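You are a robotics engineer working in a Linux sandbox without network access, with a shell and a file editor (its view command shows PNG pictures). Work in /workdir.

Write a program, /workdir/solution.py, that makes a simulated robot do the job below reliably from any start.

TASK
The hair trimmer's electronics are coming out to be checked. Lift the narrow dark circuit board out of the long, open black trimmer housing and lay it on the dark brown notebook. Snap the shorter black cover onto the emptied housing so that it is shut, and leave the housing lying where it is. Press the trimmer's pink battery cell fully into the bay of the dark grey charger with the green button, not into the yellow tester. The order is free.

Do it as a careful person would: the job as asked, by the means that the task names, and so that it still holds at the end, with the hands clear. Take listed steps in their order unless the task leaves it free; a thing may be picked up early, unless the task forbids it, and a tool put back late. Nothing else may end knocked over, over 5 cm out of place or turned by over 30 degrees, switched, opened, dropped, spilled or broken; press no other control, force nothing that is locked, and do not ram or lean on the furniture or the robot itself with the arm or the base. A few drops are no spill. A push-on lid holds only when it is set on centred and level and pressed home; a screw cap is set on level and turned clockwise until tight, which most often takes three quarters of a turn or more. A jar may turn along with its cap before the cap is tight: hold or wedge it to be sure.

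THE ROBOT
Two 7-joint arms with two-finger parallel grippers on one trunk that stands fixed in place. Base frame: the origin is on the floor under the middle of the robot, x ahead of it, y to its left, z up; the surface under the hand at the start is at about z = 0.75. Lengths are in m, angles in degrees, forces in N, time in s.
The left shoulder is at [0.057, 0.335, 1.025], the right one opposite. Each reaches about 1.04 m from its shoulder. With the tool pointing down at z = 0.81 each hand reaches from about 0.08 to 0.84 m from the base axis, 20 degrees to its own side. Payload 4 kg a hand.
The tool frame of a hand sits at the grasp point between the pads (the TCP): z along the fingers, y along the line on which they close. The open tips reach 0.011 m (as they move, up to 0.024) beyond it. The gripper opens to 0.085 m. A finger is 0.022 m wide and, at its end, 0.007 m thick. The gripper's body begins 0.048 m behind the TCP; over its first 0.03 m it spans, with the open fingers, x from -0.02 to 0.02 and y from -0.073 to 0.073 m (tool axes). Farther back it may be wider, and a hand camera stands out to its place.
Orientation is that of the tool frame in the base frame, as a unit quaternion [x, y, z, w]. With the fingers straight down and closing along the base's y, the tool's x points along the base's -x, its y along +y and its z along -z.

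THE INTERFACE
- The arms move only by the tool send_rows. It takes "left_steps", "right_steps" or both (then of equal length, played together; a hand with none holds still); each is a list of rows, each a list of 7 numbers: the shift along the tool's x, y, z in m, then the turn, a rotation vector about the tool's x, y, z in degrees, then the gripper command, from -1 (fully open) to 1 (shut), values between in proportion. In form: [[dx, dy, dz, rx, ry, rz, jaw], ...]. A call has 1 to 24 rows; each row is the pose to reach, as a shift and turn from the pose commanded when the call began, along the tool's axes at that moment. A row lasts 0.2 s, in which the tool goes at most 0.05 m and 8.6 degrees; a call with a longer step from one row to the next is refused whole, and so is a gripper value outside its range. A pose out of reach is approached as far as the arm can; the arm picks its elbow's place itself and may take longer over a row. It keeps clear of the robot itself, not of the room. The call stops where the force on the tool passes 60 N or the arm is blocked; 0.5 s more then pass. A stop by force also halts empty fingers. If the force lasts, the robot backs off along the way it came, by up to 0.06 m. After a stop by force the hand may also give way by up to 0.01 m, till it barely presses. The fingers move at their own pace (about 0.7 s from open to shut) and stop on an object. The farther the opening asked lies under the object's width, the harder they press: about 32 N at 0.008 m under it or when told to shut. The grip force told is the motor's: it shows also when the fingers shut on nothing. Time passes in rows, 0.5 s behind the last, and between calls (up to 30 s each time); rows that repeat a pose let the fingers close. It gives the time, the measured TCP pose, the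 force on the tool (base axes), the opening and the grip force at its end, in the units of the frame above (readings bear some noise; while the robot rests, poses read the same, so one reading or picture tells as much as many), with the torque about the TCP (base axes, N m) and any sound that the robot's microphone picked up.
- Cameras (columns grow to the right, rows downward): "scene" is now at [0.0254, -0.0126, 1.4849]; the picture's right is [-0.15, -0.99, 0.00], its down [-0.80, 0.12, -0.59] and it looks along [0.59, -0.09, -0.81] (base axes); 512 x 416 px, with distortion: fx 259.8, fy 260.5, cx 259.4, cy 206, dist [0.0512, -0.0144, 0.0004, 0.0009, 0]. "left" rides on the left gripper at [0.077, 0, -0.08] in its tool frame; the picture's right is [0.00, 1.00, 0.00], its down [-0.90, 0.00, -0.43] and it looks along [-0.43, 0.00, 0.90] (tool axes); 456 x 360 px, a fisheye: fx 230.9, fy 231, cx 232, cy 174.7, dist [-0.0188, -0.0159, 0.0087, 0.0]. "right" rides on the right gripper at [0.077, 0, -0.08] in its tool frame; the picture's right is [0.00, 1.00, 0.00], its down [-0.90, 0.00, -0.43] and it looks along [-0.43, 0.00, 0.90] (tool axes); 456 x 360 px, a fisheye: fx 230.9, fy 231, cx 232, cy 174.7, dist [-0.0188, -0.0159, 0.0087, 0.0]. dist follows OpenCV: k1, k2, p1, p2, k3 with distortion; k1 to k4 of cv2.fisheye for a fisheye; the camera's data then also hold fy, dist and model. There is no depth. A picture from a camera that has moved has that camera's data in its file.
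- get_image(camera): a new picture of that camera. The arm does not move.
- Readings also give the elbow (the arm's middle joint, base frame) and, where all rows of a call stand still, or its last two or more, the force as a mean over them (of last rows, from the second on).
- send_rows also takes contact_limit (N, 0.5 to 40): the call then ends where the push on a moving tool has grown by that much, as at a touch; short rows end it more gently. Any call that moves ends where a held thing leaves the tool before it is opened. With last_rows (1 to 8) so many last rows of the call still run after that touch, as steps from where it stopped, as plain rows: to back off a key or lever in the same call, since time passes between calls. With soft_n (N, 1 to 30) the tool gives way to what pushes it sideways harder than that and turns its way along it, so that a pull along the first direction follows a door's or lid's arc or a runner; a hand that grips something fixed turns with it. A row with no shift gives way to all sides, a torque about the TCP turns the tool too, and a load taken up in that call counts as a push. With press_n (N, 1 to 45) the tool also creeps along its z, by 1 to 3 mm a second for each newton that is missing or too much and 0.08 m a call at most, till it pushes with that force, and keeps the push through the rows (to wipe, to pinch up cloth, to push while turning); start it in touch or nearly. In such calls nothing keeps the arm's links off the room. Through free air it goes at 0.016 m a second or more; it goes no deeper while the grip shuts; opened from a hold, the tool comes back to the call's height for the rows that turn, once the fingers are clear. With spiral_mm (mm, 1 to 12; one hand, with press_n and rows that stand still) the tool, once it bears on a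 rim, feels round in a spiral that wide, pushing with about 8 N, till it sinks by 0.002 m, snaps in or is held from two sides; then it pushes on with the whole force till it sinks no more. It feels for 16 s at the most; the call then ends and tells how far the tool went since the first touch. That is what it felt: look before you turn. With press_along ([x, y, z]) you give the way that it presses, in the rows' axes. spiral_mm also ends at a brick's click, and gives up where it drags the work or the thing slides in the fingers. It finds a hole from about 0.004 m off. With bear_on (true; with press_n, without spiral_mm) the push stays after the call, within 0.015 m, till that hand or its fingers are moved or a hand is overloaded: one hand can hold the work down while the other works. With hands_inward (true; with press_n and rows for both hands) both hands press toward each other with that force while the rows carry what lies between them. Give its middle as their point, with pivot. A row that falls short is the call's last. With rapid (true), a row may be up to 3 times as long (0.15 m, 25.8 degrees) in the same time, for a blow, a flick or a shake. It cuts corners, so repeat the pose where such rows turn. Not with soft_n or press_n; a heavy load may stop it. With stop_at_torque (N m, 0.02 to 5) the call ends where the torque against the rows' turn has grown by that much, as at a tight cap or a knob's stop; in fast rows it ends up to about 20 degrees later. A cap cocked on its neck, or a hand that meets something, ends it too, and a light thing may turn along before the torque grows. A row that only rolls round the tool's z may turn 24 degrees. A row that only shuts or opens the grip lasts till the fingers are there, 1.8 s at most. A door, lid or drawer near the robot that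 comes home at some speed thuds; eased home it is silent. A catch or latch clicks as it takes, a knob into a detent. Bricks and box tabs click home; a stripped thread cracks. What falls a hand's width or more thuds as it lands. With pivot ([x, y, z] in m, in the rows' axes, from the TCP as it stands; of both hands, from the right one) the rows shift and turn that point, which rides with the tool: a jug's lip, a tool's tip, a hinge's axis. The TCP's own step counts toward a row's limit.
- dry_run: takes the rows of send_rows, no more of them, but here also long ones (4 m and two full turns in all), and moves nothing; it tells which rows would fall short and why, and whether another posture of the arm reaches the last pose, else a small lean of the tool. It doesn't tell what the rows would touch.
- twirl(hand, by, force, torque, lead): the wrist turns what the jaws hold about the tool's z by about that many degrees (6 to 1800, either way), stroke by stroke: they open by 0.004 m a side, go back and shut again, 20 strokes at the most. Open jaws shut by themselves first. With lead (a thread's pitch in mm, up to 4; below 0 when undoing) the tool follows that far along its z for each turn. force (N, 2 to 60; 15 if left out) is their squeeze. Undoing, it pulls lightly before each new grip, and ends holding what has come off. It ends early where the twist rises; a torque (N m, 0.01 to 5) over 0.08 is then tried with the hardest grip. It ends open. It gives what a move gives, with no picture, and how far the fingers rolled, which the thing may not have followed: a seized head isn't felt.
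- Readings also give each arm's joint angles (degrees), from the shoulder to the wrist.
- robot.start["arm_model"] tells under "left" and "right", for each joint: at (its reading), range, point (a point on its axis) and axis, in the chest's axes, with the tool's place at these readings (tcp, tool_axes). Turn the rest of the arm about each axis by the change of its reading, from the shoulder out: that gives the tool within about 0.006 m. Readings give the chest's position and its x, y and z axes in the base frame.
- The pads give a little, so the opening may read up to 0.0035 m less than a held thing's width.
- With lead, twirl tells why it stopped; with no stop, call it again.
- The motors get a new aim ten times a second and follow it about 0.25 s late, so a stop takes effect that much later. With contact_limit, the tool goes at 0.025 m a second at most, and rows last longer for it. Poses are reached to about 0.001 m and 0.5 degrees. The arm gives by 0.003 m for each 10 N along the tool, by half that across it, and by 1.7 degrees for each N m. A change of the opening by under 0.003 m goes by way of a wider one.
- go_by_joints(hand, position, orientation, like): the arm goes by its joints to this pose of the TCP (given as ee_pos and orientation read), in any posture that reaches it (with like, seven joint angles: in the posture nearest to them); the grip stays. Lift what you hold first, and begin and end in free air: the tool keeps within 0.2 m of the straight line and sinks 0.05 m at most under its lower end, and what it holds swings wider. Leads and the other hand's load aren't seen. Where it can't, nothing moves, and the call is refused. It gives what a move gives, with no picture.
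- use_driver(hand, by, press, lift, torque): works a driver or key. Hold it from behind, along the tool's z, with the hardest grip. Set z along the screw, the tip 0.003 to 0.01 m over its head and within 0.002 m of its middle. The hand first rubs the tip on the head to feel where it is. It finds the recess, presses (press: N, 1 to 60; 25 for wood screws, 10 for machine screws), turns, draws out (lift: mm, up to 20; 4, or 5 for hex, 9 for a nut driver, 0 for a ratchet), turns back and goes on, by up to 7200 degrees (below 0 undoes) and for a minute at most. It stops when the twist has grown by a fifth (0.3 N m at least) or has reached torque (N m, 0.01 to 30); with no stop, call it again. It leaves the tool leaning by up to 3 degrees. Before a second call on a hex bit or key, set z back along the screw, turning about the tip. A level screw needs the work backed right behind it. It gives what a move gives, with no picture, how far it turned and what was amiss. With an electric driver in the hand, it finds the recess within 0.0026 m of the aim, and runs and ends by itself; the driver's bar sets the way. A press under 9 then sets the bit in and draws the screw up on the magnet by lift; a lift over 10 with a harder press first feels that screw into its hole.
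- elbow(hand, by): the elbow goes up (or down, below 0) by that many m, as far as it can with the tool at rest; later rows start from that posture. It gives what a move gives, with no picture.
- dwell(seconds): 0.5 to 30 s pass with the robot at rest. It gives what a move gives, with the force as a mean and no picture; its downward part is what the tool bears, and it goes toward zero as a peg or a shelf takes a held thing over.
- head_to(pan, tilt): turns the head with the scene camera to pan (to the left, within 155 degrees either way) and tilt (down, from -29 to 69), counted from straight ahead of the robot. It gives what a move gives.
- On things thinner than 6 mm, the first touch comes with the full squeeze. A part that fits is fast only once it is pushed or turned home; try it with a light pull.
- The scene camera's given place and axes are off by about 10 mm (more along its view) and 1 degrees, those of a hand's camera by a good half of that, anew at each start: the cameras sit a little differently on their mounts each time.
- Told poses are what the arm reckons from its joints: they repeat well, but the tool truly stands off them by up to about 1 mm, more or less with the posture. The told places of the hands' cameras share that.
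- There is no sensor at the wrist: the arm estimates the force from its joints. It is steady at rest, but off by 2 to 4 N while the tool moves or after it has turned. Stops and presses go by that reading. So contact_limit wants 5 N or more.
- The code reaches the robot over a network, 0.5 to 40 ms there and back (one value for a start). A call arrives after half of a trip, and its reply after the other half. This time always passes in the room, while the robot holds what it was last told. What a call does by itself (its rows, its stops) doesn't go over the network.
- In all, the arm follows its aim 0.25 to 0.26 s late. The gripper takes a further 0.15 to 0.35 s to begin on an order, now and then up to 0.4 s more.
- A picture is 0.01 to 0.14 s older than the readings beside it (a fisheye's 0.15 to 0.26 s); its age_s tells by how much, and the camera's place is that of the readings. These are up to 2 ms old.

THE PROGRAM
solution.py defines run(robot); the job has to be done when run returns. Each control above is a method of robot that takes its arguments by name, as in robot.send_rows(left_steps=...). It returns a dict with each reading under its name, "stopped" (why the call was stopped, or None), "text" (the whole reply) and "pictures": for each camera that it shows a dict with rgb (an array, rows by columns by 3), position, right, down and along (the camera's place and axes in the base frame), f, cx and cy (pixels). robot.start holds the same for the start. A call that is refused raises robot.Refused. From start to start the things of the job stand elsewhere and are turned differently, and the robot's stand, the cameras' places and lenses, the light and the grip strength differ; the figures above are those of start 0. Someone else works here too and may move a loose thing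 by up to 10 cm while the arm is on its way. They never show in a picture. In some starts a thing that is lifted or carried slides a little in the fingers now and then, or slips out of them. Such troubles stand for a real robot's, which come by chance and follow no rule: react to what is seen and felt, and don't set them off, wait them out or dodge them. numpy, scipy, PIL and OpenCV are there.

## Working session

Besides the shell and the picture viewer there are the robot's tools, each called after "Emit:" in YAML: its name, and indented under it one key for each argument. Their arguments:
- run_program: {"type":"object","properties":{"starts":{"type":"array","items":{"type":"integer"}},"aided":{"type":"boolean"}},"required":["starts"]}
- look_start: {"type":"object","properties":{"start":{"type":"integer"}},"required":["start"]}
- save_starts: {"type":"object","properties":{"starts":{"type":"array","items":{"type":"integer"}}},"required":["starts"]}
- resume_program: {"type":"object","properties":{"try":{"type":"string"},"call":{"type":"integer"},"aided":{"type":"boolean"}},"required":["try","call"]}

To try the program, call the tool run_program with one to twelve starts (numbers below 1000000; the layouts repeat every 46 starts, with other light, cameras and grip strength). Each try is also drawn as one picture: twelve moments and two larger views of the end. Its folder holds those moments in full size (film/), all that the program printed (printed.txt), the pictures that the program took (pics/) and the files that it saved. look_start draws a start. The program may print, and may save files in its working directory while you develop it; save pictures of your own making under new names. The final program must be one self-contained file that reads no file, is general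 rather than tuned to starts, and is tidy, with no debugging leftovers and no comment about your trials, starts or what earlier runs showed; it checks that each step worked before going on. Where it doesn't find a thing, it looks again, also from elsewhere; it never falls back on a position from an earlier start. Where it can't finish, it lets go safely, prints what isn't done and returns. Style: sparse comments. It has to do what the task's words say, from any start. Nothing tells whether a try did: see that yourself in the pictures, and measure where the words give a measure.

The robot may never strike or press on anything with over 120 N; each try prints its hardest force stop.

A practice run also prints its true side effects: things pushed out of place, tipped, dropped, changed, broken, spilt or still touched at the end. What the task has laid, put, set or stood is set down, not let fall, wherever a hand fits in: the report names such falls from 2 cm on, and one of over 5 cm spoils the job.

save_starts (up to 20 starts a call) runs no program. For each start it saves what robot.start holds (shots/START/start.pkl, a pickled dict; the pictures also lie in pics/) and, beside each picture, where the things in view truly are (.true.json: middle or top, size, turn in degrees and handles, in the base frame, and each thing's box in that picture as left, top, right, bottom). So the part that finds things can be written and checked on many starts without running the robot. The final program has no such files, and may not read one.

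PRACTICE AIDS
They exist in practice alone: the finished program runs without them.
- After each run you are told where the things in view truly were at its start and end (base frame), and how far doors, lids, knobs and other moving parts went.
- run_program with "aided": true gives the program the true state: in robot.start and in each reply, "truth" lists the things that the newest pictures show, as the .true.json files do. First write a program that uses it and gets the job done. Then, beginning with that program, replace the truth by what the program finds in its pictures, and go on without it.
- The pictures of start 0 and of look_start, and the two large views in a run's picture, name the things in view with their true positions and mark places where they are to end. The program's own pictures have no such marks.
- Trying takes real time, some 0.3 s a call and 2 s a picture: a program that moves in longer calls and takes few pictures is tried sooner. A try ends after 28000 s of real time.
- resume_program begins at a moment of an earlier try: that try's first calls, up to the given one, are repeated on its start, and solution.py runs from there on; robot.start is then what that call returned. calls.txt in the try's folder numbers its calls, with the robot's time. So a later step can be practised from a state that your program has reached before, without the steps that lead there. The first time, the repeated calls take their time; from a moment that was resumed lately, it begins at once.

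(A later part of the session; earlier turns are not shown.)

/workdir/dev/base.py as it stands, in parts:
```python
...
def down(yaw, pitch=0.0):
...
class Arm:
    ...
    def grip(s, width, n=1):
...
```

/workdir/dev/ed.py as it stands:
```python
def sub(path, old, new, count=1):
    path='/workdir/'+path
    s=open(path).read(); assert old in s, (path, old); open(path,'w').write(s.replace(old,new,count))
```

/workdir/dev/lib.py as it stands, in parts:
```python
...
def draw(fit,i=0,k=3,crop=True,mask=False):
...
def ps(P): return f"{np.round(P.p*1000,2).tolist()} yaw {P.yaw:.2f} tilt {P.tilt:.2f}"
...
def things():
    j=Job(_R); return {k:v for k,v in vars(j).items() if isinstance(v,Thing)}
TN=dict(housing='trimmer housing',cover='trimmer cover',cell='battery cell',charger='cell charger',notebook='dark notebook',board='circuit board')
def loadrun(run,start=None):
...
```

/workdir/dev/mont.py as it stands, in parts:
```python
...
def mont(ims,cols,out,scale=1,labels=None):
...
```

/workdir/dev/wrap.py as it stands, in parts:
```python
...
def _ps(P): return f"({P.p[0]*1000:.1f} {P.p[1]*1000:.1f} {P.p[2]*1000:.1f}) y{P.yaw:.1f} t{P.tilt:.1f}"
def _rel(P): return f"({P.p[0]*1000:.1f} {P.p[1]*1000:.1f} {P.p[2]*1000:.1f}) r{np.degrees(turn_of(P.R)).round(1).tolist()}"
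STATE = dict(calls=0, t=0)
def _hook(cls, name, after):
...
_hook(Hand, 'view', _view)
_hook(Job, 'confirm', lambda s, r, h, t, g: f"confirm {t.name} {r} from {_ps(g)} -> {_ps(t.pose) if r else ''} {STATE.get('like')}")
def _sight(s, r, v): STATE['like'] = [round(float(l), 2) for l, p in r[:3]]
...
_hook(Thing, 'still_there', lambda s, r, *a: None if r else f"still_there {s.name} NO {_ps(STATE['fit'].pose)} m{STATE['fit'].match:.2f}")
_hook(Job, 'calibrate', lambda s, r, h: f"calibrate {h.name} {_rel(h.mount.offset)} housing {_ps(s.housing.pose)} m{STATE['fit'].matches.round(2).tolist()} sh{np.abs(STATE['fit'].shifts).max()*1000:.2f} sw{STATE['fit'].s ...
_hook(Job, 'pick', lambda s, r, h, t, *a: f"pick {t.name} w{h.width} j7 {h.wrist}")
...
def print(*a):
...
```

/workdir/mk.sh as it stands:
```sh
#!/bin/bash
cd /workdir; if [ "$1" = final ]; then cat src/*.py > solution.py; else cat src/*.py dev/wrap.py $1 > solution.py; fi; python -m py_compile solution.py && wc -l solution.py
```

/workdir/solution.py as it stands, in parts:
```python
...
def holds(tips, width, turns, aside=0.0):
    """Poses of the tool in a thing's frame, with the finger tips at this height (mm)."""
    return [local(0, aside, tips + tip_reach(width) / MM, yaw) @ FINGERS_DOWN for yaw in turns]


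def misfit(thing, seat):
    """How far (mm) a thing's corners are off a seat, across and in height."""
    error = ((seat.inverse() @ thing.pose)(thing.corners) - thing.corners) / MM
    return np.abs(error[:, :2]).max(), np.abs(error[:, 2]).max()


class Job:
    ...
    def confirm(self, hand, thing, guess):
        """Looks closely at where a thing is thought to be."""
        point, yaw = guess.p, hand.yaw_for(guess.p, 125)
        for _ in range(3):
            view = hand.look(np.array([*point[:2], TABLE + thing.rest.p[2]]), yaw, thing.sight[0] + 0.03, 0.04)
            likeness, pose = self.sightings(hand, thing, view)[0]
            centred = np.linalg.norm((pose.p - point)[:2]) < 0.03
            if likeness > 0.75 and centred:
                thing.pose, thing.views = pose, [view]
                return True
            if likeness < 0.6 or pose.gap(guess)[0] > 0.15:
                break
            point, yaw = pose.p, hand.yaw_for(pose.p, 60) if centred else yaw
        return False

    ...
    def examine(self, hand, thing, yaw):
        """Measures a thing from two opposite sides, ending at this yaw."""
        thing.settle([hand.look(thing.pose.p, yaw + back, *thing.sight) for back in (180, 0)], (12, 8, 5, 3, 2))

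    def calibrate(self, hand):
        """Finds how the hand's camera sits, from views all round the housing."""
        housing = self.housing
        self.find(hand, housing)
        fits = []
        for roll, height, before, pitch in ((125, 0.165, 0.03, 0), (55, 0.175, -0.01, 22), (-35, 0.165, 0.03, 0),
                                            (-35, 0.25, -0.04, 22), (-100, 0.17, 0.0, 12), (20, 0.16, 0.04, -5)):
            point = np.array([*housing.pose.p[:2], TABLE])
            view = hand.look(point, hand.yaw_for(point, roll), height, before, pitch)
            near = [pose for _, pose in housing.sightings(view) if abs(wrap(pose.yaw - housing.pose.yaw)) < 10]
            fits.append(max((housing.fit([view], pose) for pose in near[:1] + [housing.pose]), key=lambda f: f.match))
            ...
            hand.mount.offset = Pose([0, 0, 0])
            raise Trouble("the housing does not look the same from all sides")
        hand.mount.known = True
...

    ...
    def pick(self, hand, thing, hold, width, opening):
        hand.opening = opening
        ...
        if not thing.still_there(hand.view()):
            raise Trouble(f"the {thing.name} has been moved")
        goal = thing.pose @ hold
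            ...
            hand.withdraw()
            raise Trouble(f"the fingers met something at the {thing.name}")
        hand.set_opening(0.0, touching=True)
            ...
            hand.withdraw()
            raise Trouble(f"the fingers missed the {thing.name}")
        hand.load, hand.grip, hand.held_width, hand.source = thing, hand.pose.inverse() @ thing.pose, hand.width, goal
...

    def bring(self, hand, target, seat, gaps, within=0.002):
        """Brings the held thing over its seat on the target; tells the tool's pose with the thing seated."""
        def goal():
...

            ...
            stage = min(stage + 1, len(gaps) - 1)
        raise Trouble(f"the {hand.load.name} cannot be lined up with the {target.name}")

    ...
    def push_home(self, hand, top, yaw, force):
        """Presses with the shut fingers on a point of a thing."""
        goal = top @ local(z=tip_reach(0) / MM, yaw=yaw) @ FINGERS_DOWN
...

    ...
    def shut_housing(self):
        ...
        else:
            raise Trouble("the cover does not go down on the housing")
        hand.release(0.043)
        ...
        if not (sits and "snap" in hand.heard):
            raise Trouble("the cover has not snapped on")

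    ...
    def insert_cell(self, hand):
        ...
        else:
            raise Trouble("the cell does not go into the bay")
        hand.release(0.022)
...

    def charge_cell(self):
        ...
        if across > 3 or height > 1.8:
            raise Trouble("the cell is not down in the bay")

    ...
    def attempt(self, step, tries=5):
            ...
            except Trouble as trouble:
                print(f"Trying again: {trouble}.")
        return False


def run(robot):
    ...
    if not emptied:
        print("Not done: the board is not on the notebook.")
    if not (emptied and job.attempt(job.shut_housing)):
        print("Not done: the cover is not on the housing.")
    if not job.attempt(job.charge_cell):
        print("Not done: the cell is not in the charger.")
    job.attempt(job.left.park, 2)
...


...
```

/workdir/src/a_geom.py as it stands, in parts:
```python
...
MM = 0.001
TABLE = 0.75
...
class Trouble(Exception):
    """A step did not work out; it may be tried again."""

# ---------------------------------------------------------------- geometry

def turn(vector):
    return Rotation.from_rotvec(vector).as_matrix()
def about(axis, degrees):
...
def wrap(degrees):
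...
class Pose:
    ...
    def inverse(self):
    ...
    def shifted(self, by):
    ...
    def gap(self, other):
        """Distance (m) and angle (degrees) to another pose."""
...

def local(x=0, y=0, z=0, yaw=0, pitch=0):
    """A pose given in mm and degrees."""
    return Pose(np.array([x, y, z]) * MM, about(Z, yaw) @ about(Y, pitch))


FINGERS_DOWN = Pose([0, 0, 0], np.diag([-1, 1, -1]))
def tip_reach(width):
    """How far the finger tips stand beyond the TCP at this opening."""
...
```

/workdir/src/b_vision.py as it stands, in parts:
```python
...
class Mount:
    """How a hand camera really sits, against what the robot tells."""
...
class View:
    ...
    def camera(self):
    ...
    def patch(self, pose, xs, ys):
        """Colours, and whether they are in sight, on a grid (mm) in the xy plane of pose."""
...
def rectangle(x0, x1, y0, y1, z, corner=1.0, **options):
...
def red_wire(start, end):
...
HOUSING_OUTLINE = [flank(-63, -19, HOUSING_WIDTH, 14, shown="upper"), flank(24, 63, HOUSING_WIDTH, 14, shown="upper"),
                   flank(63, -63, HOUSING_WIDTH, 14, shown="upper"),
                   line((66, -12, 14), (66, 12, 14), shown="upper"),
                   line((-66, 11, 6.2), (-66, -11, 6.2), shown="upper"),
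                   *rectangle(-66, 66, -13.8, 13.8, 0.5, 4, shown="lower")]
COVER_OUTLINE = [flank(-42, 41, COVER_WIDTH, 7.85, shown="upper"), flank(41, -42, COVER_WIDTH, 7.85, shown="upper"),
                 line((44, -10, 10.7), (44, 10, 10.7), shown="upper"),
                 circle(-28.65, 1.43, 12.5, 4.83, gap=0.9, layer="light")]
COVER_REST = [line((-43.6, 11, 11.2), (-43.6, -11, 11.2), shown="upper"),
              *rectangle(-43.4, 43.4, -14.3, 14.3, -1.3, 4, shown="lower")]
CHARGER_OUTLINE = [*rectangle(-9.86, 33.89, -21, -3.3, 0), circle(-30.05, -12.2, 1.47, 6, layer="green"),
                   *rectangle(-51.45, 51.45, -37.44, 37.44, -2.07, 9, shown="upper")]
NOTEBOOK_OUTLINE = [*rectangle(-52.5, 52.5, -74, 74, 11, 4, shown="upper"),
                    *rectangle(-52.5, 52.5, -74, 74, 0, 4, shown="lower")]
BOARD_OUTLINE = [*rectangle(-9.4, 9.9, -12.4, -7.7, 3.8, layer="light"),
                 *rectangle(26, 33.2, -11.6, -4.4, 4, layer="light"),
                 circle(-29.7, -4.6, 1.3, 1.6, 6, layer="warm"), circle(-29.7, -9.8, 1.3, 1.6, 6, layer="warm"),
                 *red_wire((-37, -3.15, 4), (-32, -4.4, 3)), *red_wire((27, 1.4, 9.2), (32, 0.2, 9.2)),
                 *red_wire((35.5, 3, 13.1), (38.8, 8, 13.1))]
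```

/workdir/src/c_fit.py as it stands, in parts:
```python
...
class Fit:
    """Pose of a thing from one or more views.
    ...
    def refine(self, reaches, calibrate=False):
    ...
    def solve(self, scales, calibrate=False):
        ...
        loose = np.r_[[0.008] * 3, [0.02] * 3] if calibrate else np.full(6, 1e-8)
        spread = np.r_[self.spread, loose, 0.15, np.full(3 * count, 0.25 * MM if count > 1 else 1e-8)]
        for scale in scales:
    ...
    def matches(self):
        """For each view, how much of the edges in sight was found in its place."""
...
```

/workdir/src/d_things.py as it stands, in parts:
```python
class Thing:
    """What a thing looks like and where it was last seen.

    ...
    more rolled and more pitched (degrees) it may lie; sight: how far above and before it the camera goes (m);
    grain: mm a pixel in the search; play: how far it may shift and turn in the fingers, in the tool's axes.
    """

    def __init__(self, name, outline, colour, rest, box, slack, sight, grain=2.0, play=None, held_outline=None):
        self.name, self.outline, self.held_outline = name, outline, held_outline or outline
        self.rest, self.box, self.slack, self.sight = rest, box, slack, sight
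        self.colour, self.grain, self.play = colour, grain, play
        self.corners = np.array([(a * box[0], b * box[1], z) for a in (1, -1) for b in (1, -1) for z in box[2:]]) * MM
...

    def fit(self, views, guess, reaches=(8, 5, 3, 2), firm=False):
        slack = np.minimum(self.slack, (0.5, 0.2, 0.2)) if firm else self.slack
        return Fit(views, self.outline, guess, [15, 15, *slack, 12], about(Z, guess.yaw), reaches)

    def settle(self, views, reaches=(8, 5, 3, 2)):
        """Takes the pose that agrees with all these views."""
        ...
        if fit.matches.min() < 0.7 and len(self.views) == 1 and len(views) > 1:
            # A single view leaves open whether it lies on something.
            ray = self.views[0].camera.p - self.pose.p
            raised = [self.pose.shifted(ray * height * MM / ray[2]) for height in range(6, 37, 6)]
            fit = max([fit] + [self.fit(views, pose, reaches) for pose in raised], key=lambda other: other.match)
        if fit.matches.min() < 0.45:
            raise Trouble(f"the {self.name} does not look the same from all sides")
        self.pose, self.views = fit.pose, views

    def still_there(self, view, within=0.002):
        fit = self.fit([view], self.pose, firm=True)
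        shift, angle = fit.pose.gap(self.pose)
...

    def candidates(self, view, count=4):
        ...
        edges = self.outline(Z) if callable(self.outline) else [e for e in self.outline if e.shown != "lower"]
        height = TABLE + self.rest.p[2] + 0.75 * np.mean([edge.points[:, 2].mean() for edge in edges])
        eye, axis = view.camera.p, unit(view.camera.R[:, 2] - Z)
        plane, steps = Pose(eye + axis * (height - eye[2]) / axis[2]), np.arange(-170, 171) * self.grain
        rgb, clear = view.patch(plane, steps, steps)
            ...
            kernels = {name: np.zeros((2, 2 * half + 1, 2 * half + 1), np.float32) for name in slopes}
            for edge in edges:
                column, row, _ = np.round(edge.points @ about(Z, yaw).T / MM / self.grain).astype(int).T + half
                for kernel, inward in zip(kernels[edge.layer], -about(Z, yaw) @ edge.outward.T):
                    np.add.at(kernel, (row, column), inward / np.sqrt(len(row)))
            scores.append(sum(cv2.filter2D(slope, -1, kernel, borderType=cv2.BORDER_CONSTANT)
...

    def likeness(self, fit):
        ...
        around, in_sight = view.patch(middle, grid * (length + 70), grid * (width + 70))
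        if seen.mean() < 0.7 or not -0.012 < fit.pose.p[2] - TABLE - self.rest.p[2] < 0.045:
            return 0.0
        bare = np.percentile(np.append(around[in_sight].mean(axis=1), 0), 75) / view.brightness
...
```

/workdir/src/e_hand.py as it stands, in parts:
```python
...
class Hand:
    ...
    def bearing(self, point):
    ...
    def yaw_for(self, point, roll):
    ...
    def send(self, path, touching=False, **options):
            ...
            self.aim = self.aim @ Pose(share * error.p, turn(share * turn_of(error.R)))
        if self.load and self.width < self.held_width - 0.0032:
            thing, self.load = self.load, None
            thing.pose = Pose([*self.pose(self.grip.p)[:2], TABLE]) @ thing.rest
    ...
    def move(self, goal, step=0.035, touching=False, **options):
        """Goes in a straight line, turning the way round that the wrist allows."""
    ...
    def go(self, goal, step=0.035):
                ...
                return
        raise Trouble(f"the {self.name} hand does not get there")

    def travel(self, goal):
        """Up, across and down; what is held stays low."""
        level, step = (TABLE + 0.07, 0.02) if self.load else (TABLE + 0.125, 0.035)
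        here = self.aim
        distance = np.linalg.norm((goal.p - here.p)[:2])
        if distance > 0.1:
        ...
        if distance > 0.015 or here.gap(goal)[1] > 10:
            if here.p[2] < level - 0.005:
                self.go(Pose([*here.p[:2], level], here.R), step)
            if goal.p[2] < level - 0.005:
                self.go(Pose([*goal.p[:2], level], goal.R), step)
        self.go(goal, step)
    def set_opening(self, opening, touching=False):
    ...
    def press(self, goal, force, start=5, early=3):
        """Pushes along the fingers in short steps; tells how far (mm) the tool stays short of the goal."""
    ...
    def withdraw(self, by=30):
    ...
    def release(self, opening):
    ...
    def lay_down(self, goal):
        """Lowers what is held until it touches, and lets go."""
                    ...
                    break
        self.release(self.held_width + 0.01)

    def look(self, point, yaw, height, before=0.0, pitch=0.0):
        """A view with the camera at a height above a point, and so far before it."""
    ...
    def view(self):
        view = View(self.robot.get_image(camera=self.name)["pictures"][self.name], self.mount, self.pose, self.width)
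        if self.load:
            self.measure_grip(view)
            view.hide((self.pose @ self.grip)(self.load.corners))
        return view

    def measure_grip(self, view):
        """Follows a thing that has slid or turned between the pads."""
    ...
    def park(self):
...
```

```bash
cd /workdir/dev && python - <<'E'
from ed import sub
sub('src/c_fit.py','0.25 * MM if count','0.5 * MM if count')
sub('src/b_vision.py','''                 *red_wire((35.5, 3, 13.1), (38.8, 8, 13.1))]
''','''                 *red_wire((35.5, 3, 13.1), (38.8, 8, 13.1))]
BOARD_BACK = rectangle(-36, 36, -11.7, 11.7, 0)
''')
sub('src/d_things.py','''    grain: mm a pixel in the search; play: how far it may shift and turn in the fingers, in the tool's axes.
''','''    grain: mm a pixel in the search; carry: how high (mm) above the table it is carried; play: how far it may shift
    and turn in the fingers, in the tool's axes.
''')
sub('src/d_things.py','''sight, grain=2.0, play=None, held_outline=None):''','''sight, grain=2.0, carry=0, play=None,
                 held_outline=None):''')
sub('src/d_things.py','self.colour, self.grain, self.play = colour, grain, play','self.colour, self.grain, self.carry, self.play = colour, grain, carry, play')
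sub('src/d_things.py','''    def fit(self, views, guess, reaches=(8, 5, 3, 2), firm=False):
        slack = np.minimum(self.slack, (0.5, 0.2, 0.2)) if firm else self.slack
        return''','''    def fit(self, views, guess, reaches=(8, 5, 3, 2), slack=None):
        slack = slack or self.slack
        if not views[0].mount.known:
            slack, reaches = (15, *slack[1:]), reaches and (11, *reaches)
        return''')
sub('src/d_things.py','''            # A single view leaves open whether it lies on something.
            ray = self.views[0].camera.p - self.pose.p
            raised = [self.pose.shifted(ray * height * MM / ray[2]) for height in range(6, 37, 6)]
            fit = max([fit] + [self.fit(views, pose, reaches) for pose in raised], key=lambda other: other.match)
''','''            # A single view leaves open whether it lies on something.
            ray = self.views[0].camera.p - self.pose.p
            raised = [self.fit(views, self.pose.shifted(ray * height * MM / ray[2]), reaches, (6, 12, 12))
                      for height in range(0, 37, 6)]
            fit = max([fit, *raised], key=lambda other: other.match + 0.08 * (other is fit))
''')
sub('src/d_things.py','fit = self.fit([view], self.pose, firm=True)','fit = self.fit([view], self.pose, slack=(0.5, 0.15, 0.15))')
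sub('src/d_things.py','''        height = TABLE + self.rest.p[2] + 0.75 * np.mean([edge.points[:, 2].mean() for edge in edges])
''','''        height = TABLE + self.rest.p[2] + 0.75 * np.mean([edge.points[:, 2].mean() for edge in edges])
        lie = self.rest.R
''')
sub('src/d_things.py','''            for edge in edges:
                column, row, _ = np.round(edge.points @ about(Z, yaw).T / MM / self.grain).astype(int).T + half
                for kernel, inward in zip(kernels[edge.layer], -about(Z, yaw) @ edge.outward.T):
''','''            R = about(Z, yaw) @ self.rest.R
            for edge in edges:
                column, row, _ = np.round(edge.points @ R.T / MM / self.grain).astype(int).T + half
                for kernel, inward in zip(kernels[edge.layer], -R @ edge.outward.T):
''')
sub('src/d_things.py','''        lie = self.rest.R
''','')
sub('src/d_things.py','''        if seen.mean() < 0.7 or not -0.012 < fit.pose.p[2] - TABLE - self.rest.p[2] < 0.045:
''','''        lowest = -0.012 if view.mount.known else -0.035
        if seen.mean() < 0.7 or not lowest < fit.pose.p[2] - TABLE - self.rest.p[2] < 0.045:
''')
# hand
sub('src/e_hand.py','''        level, step = (TABLE + 0.07, 0.02) if self.load else (TABLE + 0.125, 0.035)
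        here = self.aim
''','''        here, level, step = self.aim, TABLE + 0.125, 0.035
        if self.load:
            hanging = -(Pose([0, 0, 0], goal.R) @ self.grip)(self.load.corners)[:, 2].min()
            level, step = TABLE + self.load.carry * MM + hanging, 0.02
''')
sub('src/e_hand.py','''            if here.p[2] < level - 0.005:
''','''            if here.p[2] < level - 0.002:
''')
sub('src/e_hand.py','''            if goal.p[2] < level - 0.005:
''','''            if goal.p[2] < level - 0.002:
''')
sub('src/e_hand.py','''        if self.load and self.width < self.held_width - 0.0032:
''','''        if self.load and (self.width < self.held_width - 0.0032 or "left the tool" in (self.stopped or "")):
''')
sub('src/e_hand.py','''        view = View(self.robot''','''        self.send([self.aim], touching=True)
        view = View(self.robot''')
sub('src/e_hand.py','''        if self.load:
            self.measure_grip(view)
            view.hide''','''        if self.load:
            if self.load.play:
                self.measure_grip(view)
            view.hide''')
sub('src/e_hand.py','self.release(self.held_width + 0.01)','self.release(self.held_width + 0.012)')
E
cat > ../src/f_job.py <<'E'
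# ---------------------------------------------------------------- the job

BOARD_BED = local(24.5, 0, 2)
COVER_SEAT = local(22, 0, 13.3)
BAY = local(0, 16.8, 7)


def holds(tips, width, turns, aside=0.0):
    """Poses of the tool in a thing's frame, with the finger tips at this height (mm)."""
    return [local(0, aside, tips + tip_reach(width) / MM, yaw) @ FINGERS_DOWN for yaw in turns]


def misfit(thing, seat):
    """How far (mm) a thing's corners are off a seat, across and in height."""
    error = ((seat.inverse() @ thing.pose)(thing.corners) - thing.corners) / MM
    return np.abs(error[:, :2]).max(), np.abs(error[:, 2]).max()


class Job:
    def __init__(self, robot):
        self.left, self.right = Hand(robot, "left"), Hand(robot, "right")
        self.housing = Thing("housing", HOUSING_OUTLINE, dark, local(), box=(66, 18, 0, 14), slack=(3, 0.1, 0.1),
                             sight=(0.18, 0.025))
        self.notebook = Thing("notebook", NOTEBOOK_OUTLINE, brown, local(), box=(53, 74, 0, 11), slack=(3, 0.1, 0.1),
                              sight=(0.22, 0.04), grain=3.0)
        self.charger = Thing("charger", CHARGER_OUTLINE, dark, local(z=25), box=(52, 38, -24, 13), slack=(4, 4, 4),
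                             sight=(0.18, 0.035))
        self.board = Thing("board", BOARD_OUTLINE, dark, local(z=2), box=(44, 13, 0, 16), slack=(6, 0.1, 3),
                           sight=(0.16, 0.015), grain=1.0, carry=19, play=(4, 1, 2, 0.5, 5, 1))
        self.tipped = Thing("tipped board", BOARD_BACK, dark, local(z=9, roll=48), box=(36, 12, -2, 0),
                            slack=(6, 15, 3), sight=(0.15, 0.06), grain=1.5, carry=25)
        self.cover = Thing("cover", COVER_OUTLINE + COVER_REST, dark, local(z=4.5, pitch=5), box=(45, 16.5, -3, 12),
                           slack=(6, 0.1, 3), sight=(0.16, 0.04), carry=22, play=(6, 0.5, 2, 0.1, 3, 1),
                           held_outline=COVER_OUTLINE)
        self.cell = Thing("cell", cell_outline, pink, local(z=7), box=(22, 7, -7, 7), slack=(4, 0.1, 0.5),
                          sight=(0.14, 0.095), grain=1.8, carry=42, play=(6, 0.3, 0.7, 0.1, 0.7, 0.2))
        self.lying, self.surveys = self.board, []

    # ------------------------------------------------------------ looking

    def sightings(self, hand, thing, view):
        def weight(pose):
            if thing is self.tipped:
                return 25 < pose.tilt < 80
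            if thing is self.cover:
                # Over the housing, the cover shows fewer edges; what lies low there is the housing itself.
                x, y, z = self.housing.pose.inverse()(pose.p) / MM
                return 1.0 if abs(x) > 70 or abs(y) > 20 else 1.15 * (z > 10)
            return 1.0

        found = [(likeness * weight(pose), pose) for likeness, pose in thing.sightings(view) if hand.reaches(pose.p)]
        return sorted(found, key=lambda pair: -pair[0]) or [(0.0, view.tool)]

    def confirm(self, hand, thing, guess, least=0.75):
        """Looks closely at where a thing is thought to be."""
        if guess is None or not hand.reaches(guess.p):
            return False
        point, roll = guess.p, 125
        for _ in range(3):
            spot = np.array([*point[:2], TABLE + thing.rest.p[2]])
            view = hand.look(spot, hand.yaw_for(spot, roll), thing.sight[0] + 0.03, 0.04)
            likeness, pose = self.sightings(hand, thing, view)[0]
            centred = np.linalg.norm((pose.p - point)[:2]) < 0.03
            if likeness > least and centred:
                thing.pose, thing.views = pose, [view]
                return True
            if likeness < 0.55 or pose.gap(guess)[0] > 0.15:
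                break
            point, roll = pose.p, roll - 65 * centred
        return False

    def wide_views(self, hand, near):
        spots = [(x, y * hand.side) for x, y in ((0.38, 0.16), (0.55, 0.3), (0.38, -0.06), (0.33, 0.38), (0.54, 0.08))]
        if near is None:
            yield from self.surveys[::-1]
        elif hand.reaches(near.p):
            spots.insert(0, near.p[:2])
        for spot in spots:
            point = np.array([*spot, TABLE])
            try:
                self.surveys.append(hand.look(point, hand.yaw_for(point, 125), 0.37, 0.06))
            except OutOfReach:
                continue
            yield self.surveys[-1]

    def search(self, hand, thing, near):
        """Looks over the bench from high up, and closely at what may be the thing."""
        sightings, refuted = [], []

        def check(least):
            for likeness, pose in sorted(sightings, key=lambda pair: -pair[0]):
                if likeness > least and len(refuted) < 4 and all(pose.gap(other)[0] > 0.03 for other in refuted):
                    if self.confirm(hand, thing, pose):
                        return True
                    refuted.append(pose)
            return False

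        for view in self.wide_views(hand, near):
            sightings += self.sightings(hand, thing, view)
            if check(0.85):
                return True
        sightings = [(likeness, pose) for likeness, pose in sightings if not near or pose.gap(near)[0] < 0.2]
        return check(0.65) or self.confirm(hand, thing, near, 0.58)

    def find(self, hand, *looks):
        """Finds a thing; of several ways it may look, the first is the one it was last seen in."""
        near = looks[0].pose
        for seek in (self.confirm, self.search):
            for thing in sorted(looks, key=lambda look: look is self.tipped):
                if seek(hand, thing, near):
                    return thing
        raise Trouble(f"the {looks[0].name} is not to be seen")

    def examine(self, hand, thing, yaw):
        """Measures a thing from two opposite sides, ending at this yaw."""
        thing.settle([hand.look(thing.pose.p, yaw + back, *thing.sight) for back in (180, 0)], (12, 8, 5, 3, 2))

    def calibrate(self, hand):
        """Finds how the hand's camera sits, from views all round the housing."""
        housing = self.housing
        self.find(hand, housing)
        fits = []
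        for roll, height, before, pitch in ((125, 0.165, 0.03, 0), (55, 0.175, -0.01, 22), (-35, 0.165, 0.03, 0),
                                            (-35, 0.25, -0.04, 22), (-100, 0.17, 0.0, 12), (20, 0.16, 0.04, -5)):
            point = np.array([*housing.pose.p[:2], TABLE])
            view = hand.look(point, hand.yaw_for(point, roll), height, before, pitch)
            near = [pose for _, pose in housing.sightings(view) if abs(wrap(pose.yaw - housing.pose.yaw)) < 10]
            fits.append(max((housing.fit([view], pose) for pose in near[:1] + [housing.pose]), key=lambda f: f.match))
        views = [fit.views[0] for fit in fits]
        joint = Fit(views, housing.outline, Pose(point, housing.pose.R), [15, 15, 3, 0.1, 0.1, 12], reaches=())
        joint.traces = [fit.traces[0] for fit in fits]
        joint.solve((30, 15, 8, 4, 2, 1, 0.5), calibrate=True)
        joint.refine((4, 2, 2), calibrate=True)
        if np.sort(joint.matches)[1] < 0.55 or np.abs(joint.shifts).max() > 0.0015:
            hand.mount.offset = Pose([0, 0, 0])
            raise Trouble("the housing does not look the same from all sides")
        hand.mount.known = True
        housing.pose, housing.views = joint.pose, views

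    # ------------------------------------------------------------ handling

    def prepare(self, hand):
        (self.right if hand is self.left else self.left).park()
        if not hand.mount.known:
            self.calibrate(hand)
        return hand

    def pick(self, hand, thing, hold, widths, opening):
        hand.opening = opening
        hand.travel(thing.pose @ hold @ local(z=-32))
        if not thing.still_there(hand.view()):
            raise Trouble(f"the {thing.name} has been moved")
        goal = thing.pose @ hold
        hand.go(goal @ local(z=-18), 0.01)
        if not hand.move(goal, 0.004, contact_limit=8) and hand.pose.gap(goal)[0] > 0.0025:
            hand.withdraw()
            raise Trouble(f"the fingers met something at the {thing.name}")
        hand.set_opening(0.0, touching=True)
        if not widths[0] < hand.width / MM < widths[1]:
            hand.set_opening(opening, touching=True)
            hand.withdraw()
            raise Trouble(f"the fingers missed the {thing.name}")
        hand.load, hand.grip, hand.held_width, hand.source = thing, hand.pose.inverse() @ thing.pose, hand.width, goal
        hand.grip.p[1] = hold.inverse().p[1]
        hand.go(goal.shifted(0.017 * Z), 0.005)

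    def bring(self, hand, target, seat, gaps, within):
        """Brings the held thing over its seat on the target; tells the tool's pose with the thing seated."""
        def goal():
            return target.pose @ seat @ hand.grip.inverse()

        stage = 0
        for _ in range(9):
            hand.travel(goal().shifted(gaps[stage] * target.pose.R[:, 2]))
            if not target.still_there(hand.view(), within):
                self.find(hand, target)
                self.examine(hand, target, goal().yaw)
                stage = 0
                continue
            shift, angle = hand.pose.gap(goal().shifted(gaps[stage] * target.pose.R[:, 2]))
            if stage == len(gaps) - 1 and shift < within and angle < 1000 * within:
                return goal()
            stage = min(stage + 1, len(gaps) - 1)
        raise Trouble(f"the {hand.load.name} cannot be lined up with the {target.name}")

    def easiest(self, hand, options, *places):
        return min(options, key=lambda hold: max(abs(hand.roll(place @ hold)) for place in places))

    def push_home(self, hand, top, yaw, force):
        """Presses with the shut fingers on a point of a thing."""
        goal = top @ local(z=tip_reach(0) / MM, yaw=yaw) @ FINGERS_DOWN
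        hand.opening = 0.0
        hand.travel(goal @ local(z=-20))
        hand.set_opening(0.0)
        hand.press(goal, force, start=8, early=8)
        hand.withdraw()

    # ------------------------------------------------------------ the cell

    def plus_end(self):
        """1 or -1: the end of the cell that shows a nub and a ring, where the other is plain."""
        unevenness = {}
        for view in self.cell.views:
            end = np.sign(self.cell.pose.inverse()(view.camera.p)[0])
            face = view.patch(self.cell.pose @ local(end * 21.4, pitch=90), np.linspace(-2, 2, 9),
                              np.linspace(-4, 4, 17))[0]
            unevenness[end] = cv2.GaussianBlur(face[..., 1], (0, 0), 0.8).std(axis=0).mean() / view.brightness
        return max(unevenness, key=unevenness.get)

    def cell_misfit(self):
        return min(misfit(self.cell, self.charger.pose @ BAY @ local(yaw=yaw)) for yaw in (0, 180))

    def insert_cell(self, hand):
        cell, charger = self.cell, self.charger
        if self.plus_end() < 0:
            cell.pose = cell.pose @ local(yaw=180)
        hold = self.easiest(hand, holds(-3.8, 0.014, (0, 180)), cell.pose, charger.pose @ BAY)
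        self.pick(hand, cell, hold, (11, 17), 0.023)
        for _ in range(3):
            goal = self.bring(hand, charger, BAY, [0.024, 0.016], 0.0015)
            if hand.press(goal, 17, start=12, early=99) < 4.5:
                break
            hand.withdraw(20)
        else:
            raise Trouble("the cell does not go into the bay")
        hand.release(0.022)
        charger.settle([hand.view()])

    def charge_cell(self):
        hand, cell, charger = self.prepare(self.left), self.cell, self.charger
        self.find(hand, charger)
        self.examine(hand, charger, hand.yaw_for(charger.pose.p, 110))
        self.find(hand, cell)
        self.examine(hand, cell, cell.pose.yaw)
        if self.cell_misfit()[0] > 4:
            self.insert_cell(hand)
        yaw = 180 * (abs(wrap(hand.pose.yaw - charger.pose.yaw)) > 90)
        self.push_home(hand, charger.pose @ BAY @ local(z=7), yaw, 18)
        self.examine(hand, charger, charger.pose.yaw + yaw)
        cell.pose, cell.views = charger.pose @ BAY, []
        cell.settle(charger.views)
        across, height = self.cell_misfit()
        if across > 3 or height > 2:
            raise Trouble("the cell is not down in the bay")

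    # ------------------------------------------------------------ the board

    def board_is_on_notebook(self, hand):
        self.find(hand, self.notebook)
        self.lying = self.find(hand, self.lying, self.tipped if self.lying is self.board else self.board)
        ends = (self.notebook.pose.inverse() @ self.lying.pose)(self.board.corners * [0.75, 1, 0]) / MM
        return self.lying is self.board and np.all(np.abs(ends[:, :2]) < self.notebook.box[:2])

    def take_flat_board(self, hand):
        """Takes the board by its two battery plates; tells how it is to be set down."""
        board = self.board
        options = holds(9.2, 0.0482, (-90, 90), 1.0)
        hold = options[0] if abs(hand.roll(board.pose @ options[0])) < 150 else options[1]
        self.examine(hand, board, (board.pose @ hold).yaw)
        self.pick(hand, board, hold, (45, 51), 0.056)
        return local(yaw=hand.yaw_for(self.notebook.pose.p, 125) - hold.yaw)

    def take_tipped_board(self, hand):
        """Pinches the raised edge; set down leaning the other way, the board then sinks onto its back."""
        board = self.tipped
        self.examine(hand, board, board.pose.yaw)
        twist = max(0, 57 - board.pose.tilt)
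        pinch = local(y=3, roll=twist - 90)
        hold = self.easiest(hand, [pinch @ hold for hold in holds(0, 0.0, (0, 180))], board.pose)
        self.pick(hand, board, hold, (-3, 9), 0.02)
        hand.grip = (local(roll=-twist) @ hold).inverse()
        return local(z=10.5, yaw=hand.bearing(self.notebook.pose.p) - 90, roll=122)

    def lay_board(self):
        hand, notebook = self.prepare(self.right), self.notebook
        self.board.pose = self.board.pose or self.housing.pose @ BOARD_BED
        if self.board_is_on_notebook(hand):
            return
        lie = self.take_flat_board(hand) if self.lying is self.board else self.take_tipped_board(hand)
        hand.lay_down(self.bring(hand, notebook, local(z=11, yaw=-notebook.pose.yaw) @ lie, [0.009], 0.012))
        if not self.board_is_on_notebook(hand):
            raise Trouble("the board does not lie flat on the notebook")

    def housing_is_empty(self):
        return self.lying.pose is not None and self.lying.pose.gap(self.housing.pose @ BOARD_BED)[0] > 0.05

    # ------------------------------------------------------------ the cover

    def cover_sits(self, hand, yaw):
        self.examine(hand, self.cover, yaw)
        across, height = misfit(self.cover, self.housing.pose @ COVER_SEAT)
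        return across < 8 and height < 5 if "snap" in hand.heard else across < 3.5 and height < 3.5

    def shut_housing(self):
        hand, cover, housing = self.prepare(self.left), self.cover, self.housing
        if cover.pose is None:
            self.find(hand, housing)
            self.examine(hand, housing, hand.yaw_for(housing.pose.p, 100))
        self.find(hand, cover)
        hold = self.easiest(hand, holds(1.3, 0.0324, (0, 180)), cover.pose, housing.pose)
        if self.cover_sits(hand, (cover.pose @ hold).yaw) and "snap" in hand.heard:
            return
        self.pick(hand, cover, hold, (29.5, 35.5), 0.043)
        hand.heard = ""
        for _ in range(3):
            goal = self.bring(hand, housing, COVER_SEAT, [0.012], 0.0015)
            if hand.press(goal, 24) < 1.5 or "snap" in hand.heard:
                break
            hand.withdraw(12)
        else:
            raise Trouble("the cover does not go down on the housing")
        hand.release(0.043)
        sits = self.cover_sits(hand, goal.yaw)
        if sits and "snap" not in hand.heard:
            self.push_home(hand, cover.pose @ local(z=12), hold.yaw, 26)
            sits = self.cover_sits(hand, goal.yaw)
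        if not (sits and "snap" in hand.heard):
            raise Trouble("the cover has not snapped on")

    # ------------------------------------------------------------ trying again

    def put_back(self):
        for hand in (self.left, self.right):
            if hand.load:
                hand.travel(hand.source.shifted(0.017 * Z))
                hand.lay_down(hand.source)

    def attempt(self, step, tries=6):
        for _ in range(tries):
            try:
                self.put_back()
                step()
                return True
            except Trouble as trouble:
                print(f"Trying again: {trouble}.")
        return False


def run(robot):
    job = Job(robot)
    if not job.attempt(job.charge_cell):
        print("Not done: the cell is not in the charger.")
    if not job.attempt(job.lay_board):
        print("Not done: the board is not on the notebook.")
    if not (job.housing_is_empty() and job.attempt(job.shut_housing)):
        print("Not done: the cover is not on the housing.")
    job.attempt(job.left.park, 2)
    job.attempt(job.right.park, 2)
E
python - <<'E'
from ed import sub
sub('src/a_geom.py','''def local(x=0, y=0, z=0, yaw=0, pitch=0):''','''def local(x=0, y=0, z=0, yaw=0, pitch=0, roll=0):''')
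sub('src/a_geom.py','about(Z, yaw) @ about(Y, pitch))','about(Z, yaw) @ about(Y, pitch) @ about(X, roll))')
sub('src/a_geom.py','''

# ---------------------------------------------------------------- geometry''','''

class OutOfReach(Trouble):
    """The arm does not get to a pose."""


# ---------------------------------------------------------------- geometry''')
sub('src/e_hand.py','raise Trouble(f"the {self.name} hand does not get there")','raise OutOfReach(f"the {self.name} hand does not get there")')
sub('dev/wrap.py','lambda s, r, h, t, g: f"confirm {t.name} {r} from {_ps(g)} -> {_ps(t.pose) if r else \'\'} {STATE.get(\'like\')}")','lambda s, r, h, t, g, *a: g and f"confirm {t.name} {r} from {_ps(g)} -> {_ps(t.pose) if r else \'\'} {STATE.get(\'like\')}")')
sub('dev/wrap.py','''_hook(Job, 'calibrate', lambda s, r, h: f"calibrate {h.name} {_rel(h.mount.offset)} housing {_ps(s.housing.pose)} m{STATE['fit'].matches.round(2).tolist()} sh{np.abs(STATE['fit'].shifts).max()*1000:.2f} sw{STATE['fit'].swell:.2f}")''',
'''_hook(Fit, 'refine', lambda s, r, *a, **k: STATE.update(cal=s) if k.get('calibrate') else None)
_hook(Job, 'calibrate', lambda s, r, h: f"calibrate {h.name} {_rel(h.mount.offset)} housing {_ps(s.housing.pose)} m{STATE['cal'].matches.round(2).tolist()} sh{np.abs(STATE['cal'].shifts).max()*1000:.2f} sw{STATE['cal'].swell:.2f}")''')
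E
cd .. && ./mk.sh && cd dev && python - <<'E'
from lib import *
T=things(); B=T['tipped']; V=loadrun(19); ims=[]
m=Mount(); m.offset=Pose(np.array([3.0,-4.1,0.4])*MM,turn(np.radians([-1.1,-.2,.2]))); m.known=True
d='/workdir/runs/019_start3/pics/'; fs=sorted(glob.glob(d+'*.png'))[-7:-1]; W=[]
for f,v in zip(fs,V):
    p=json.load(open(f[:-3]+'json')); p['rgb']=cv2.imread(f)[...,::-1]; W.append(View(p,m,v.tool,v.opening))
for v in W[:4]+[loadrun(18,3)[i] for i in (13,14,15)]+[loadrun(15)[i] for i in (14,15)]+[loadrun(18,9)[14],loadrun(18,8)[16]]:
    r=B.sightings(v); print([(round(float(l),2),ps(p)) for l,p in r[:2]])
    ims.append(draw(B.fit([v],r[0][1],(3,2)),0,4))
B.pose=B.sightings(W[1])[0][1]; B.settle([W[1],W[3]],(12,8,5,3,2)); print(ps(B.pose))
mont(ims,4,'a.png',0.7)
E
```

```text
1036 solution.py
[(0.89, '[417.44, -199.78, 755.42] yaw -130.79 tilt 38.19'), (0.71, '[416.61, -201.27, 757.7] yaw 50.84 tilt 16.73')]
[(0.83, '[418.19, -198.3, 759.8] yaw -129.02 tilt 40.21'), (0.51, '[417.71, -201.52, 754.32] yaw 49.74 tilt 48.86')]
[(0.92, '[416.97, -199.09, 756.53] yaw -130.16 tilt 39.28'), (0.86, '[365.63, -278.7, 765.72] yaw -78.40 tilt 40.57')]
[(0.89, '[416.85, -200.53, 759.13] yaw -130.49 tilt 40.12'), (0.77, '[365.01, -275.69, 762.52] yaw -77.35 tilt 63.03')]
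[(0.96, '[419.14, -197.67, 754.65] yaw -128.87 tilt 40.80'), (0.8, '[518.35, -549.8, 760.13] yaw 92.44 tilt 37.33')]
[(0.96, '[419.1, -197.82, 756.11] yaw -129.77 tilt 40.32'), (0.7, '[403.13, -407.33, 760.19] yaw 9.34 tilt 83.37')]
[(0.96, '[420.25, -198.75, 751.2] yaw -129.27 tilt 40.59'), (0.8, '[419.79, -198.82, 757.42] yaw 49.71 tilt 30.28')]
[(0.96, '[415.44, -109.65, 755.98] yaw -96.32 tilt 39.95'), (0.69, '[414.98, -109.17, 759.5] yaw 83.40 tilt 7.56')]
[(0.94, '[415.24, -110.63, 748.51] yaw -95.51 tilt 38.98'), (0.78, '[414.92, -111.61, 757.37] yaw 83.83 tilt 35.30')]
[(0.82, '[598.93, -125.53, 761.52] yaw 94.21 tilt 50.93'), (0.8, '[616.9, -526.07, 761.09] yaw 86.67 tilt 67.77')]
[(0.83, '[505.4, -74.81, 761.54] yaw 98.56 tilt 47.68'), (0.78, '[265.25, -340.03, 762.38] yaw -1.08 tilt 16.79')]
[418.22, -198.72, 760.37] yaw -129.48 tilt 40.57
```

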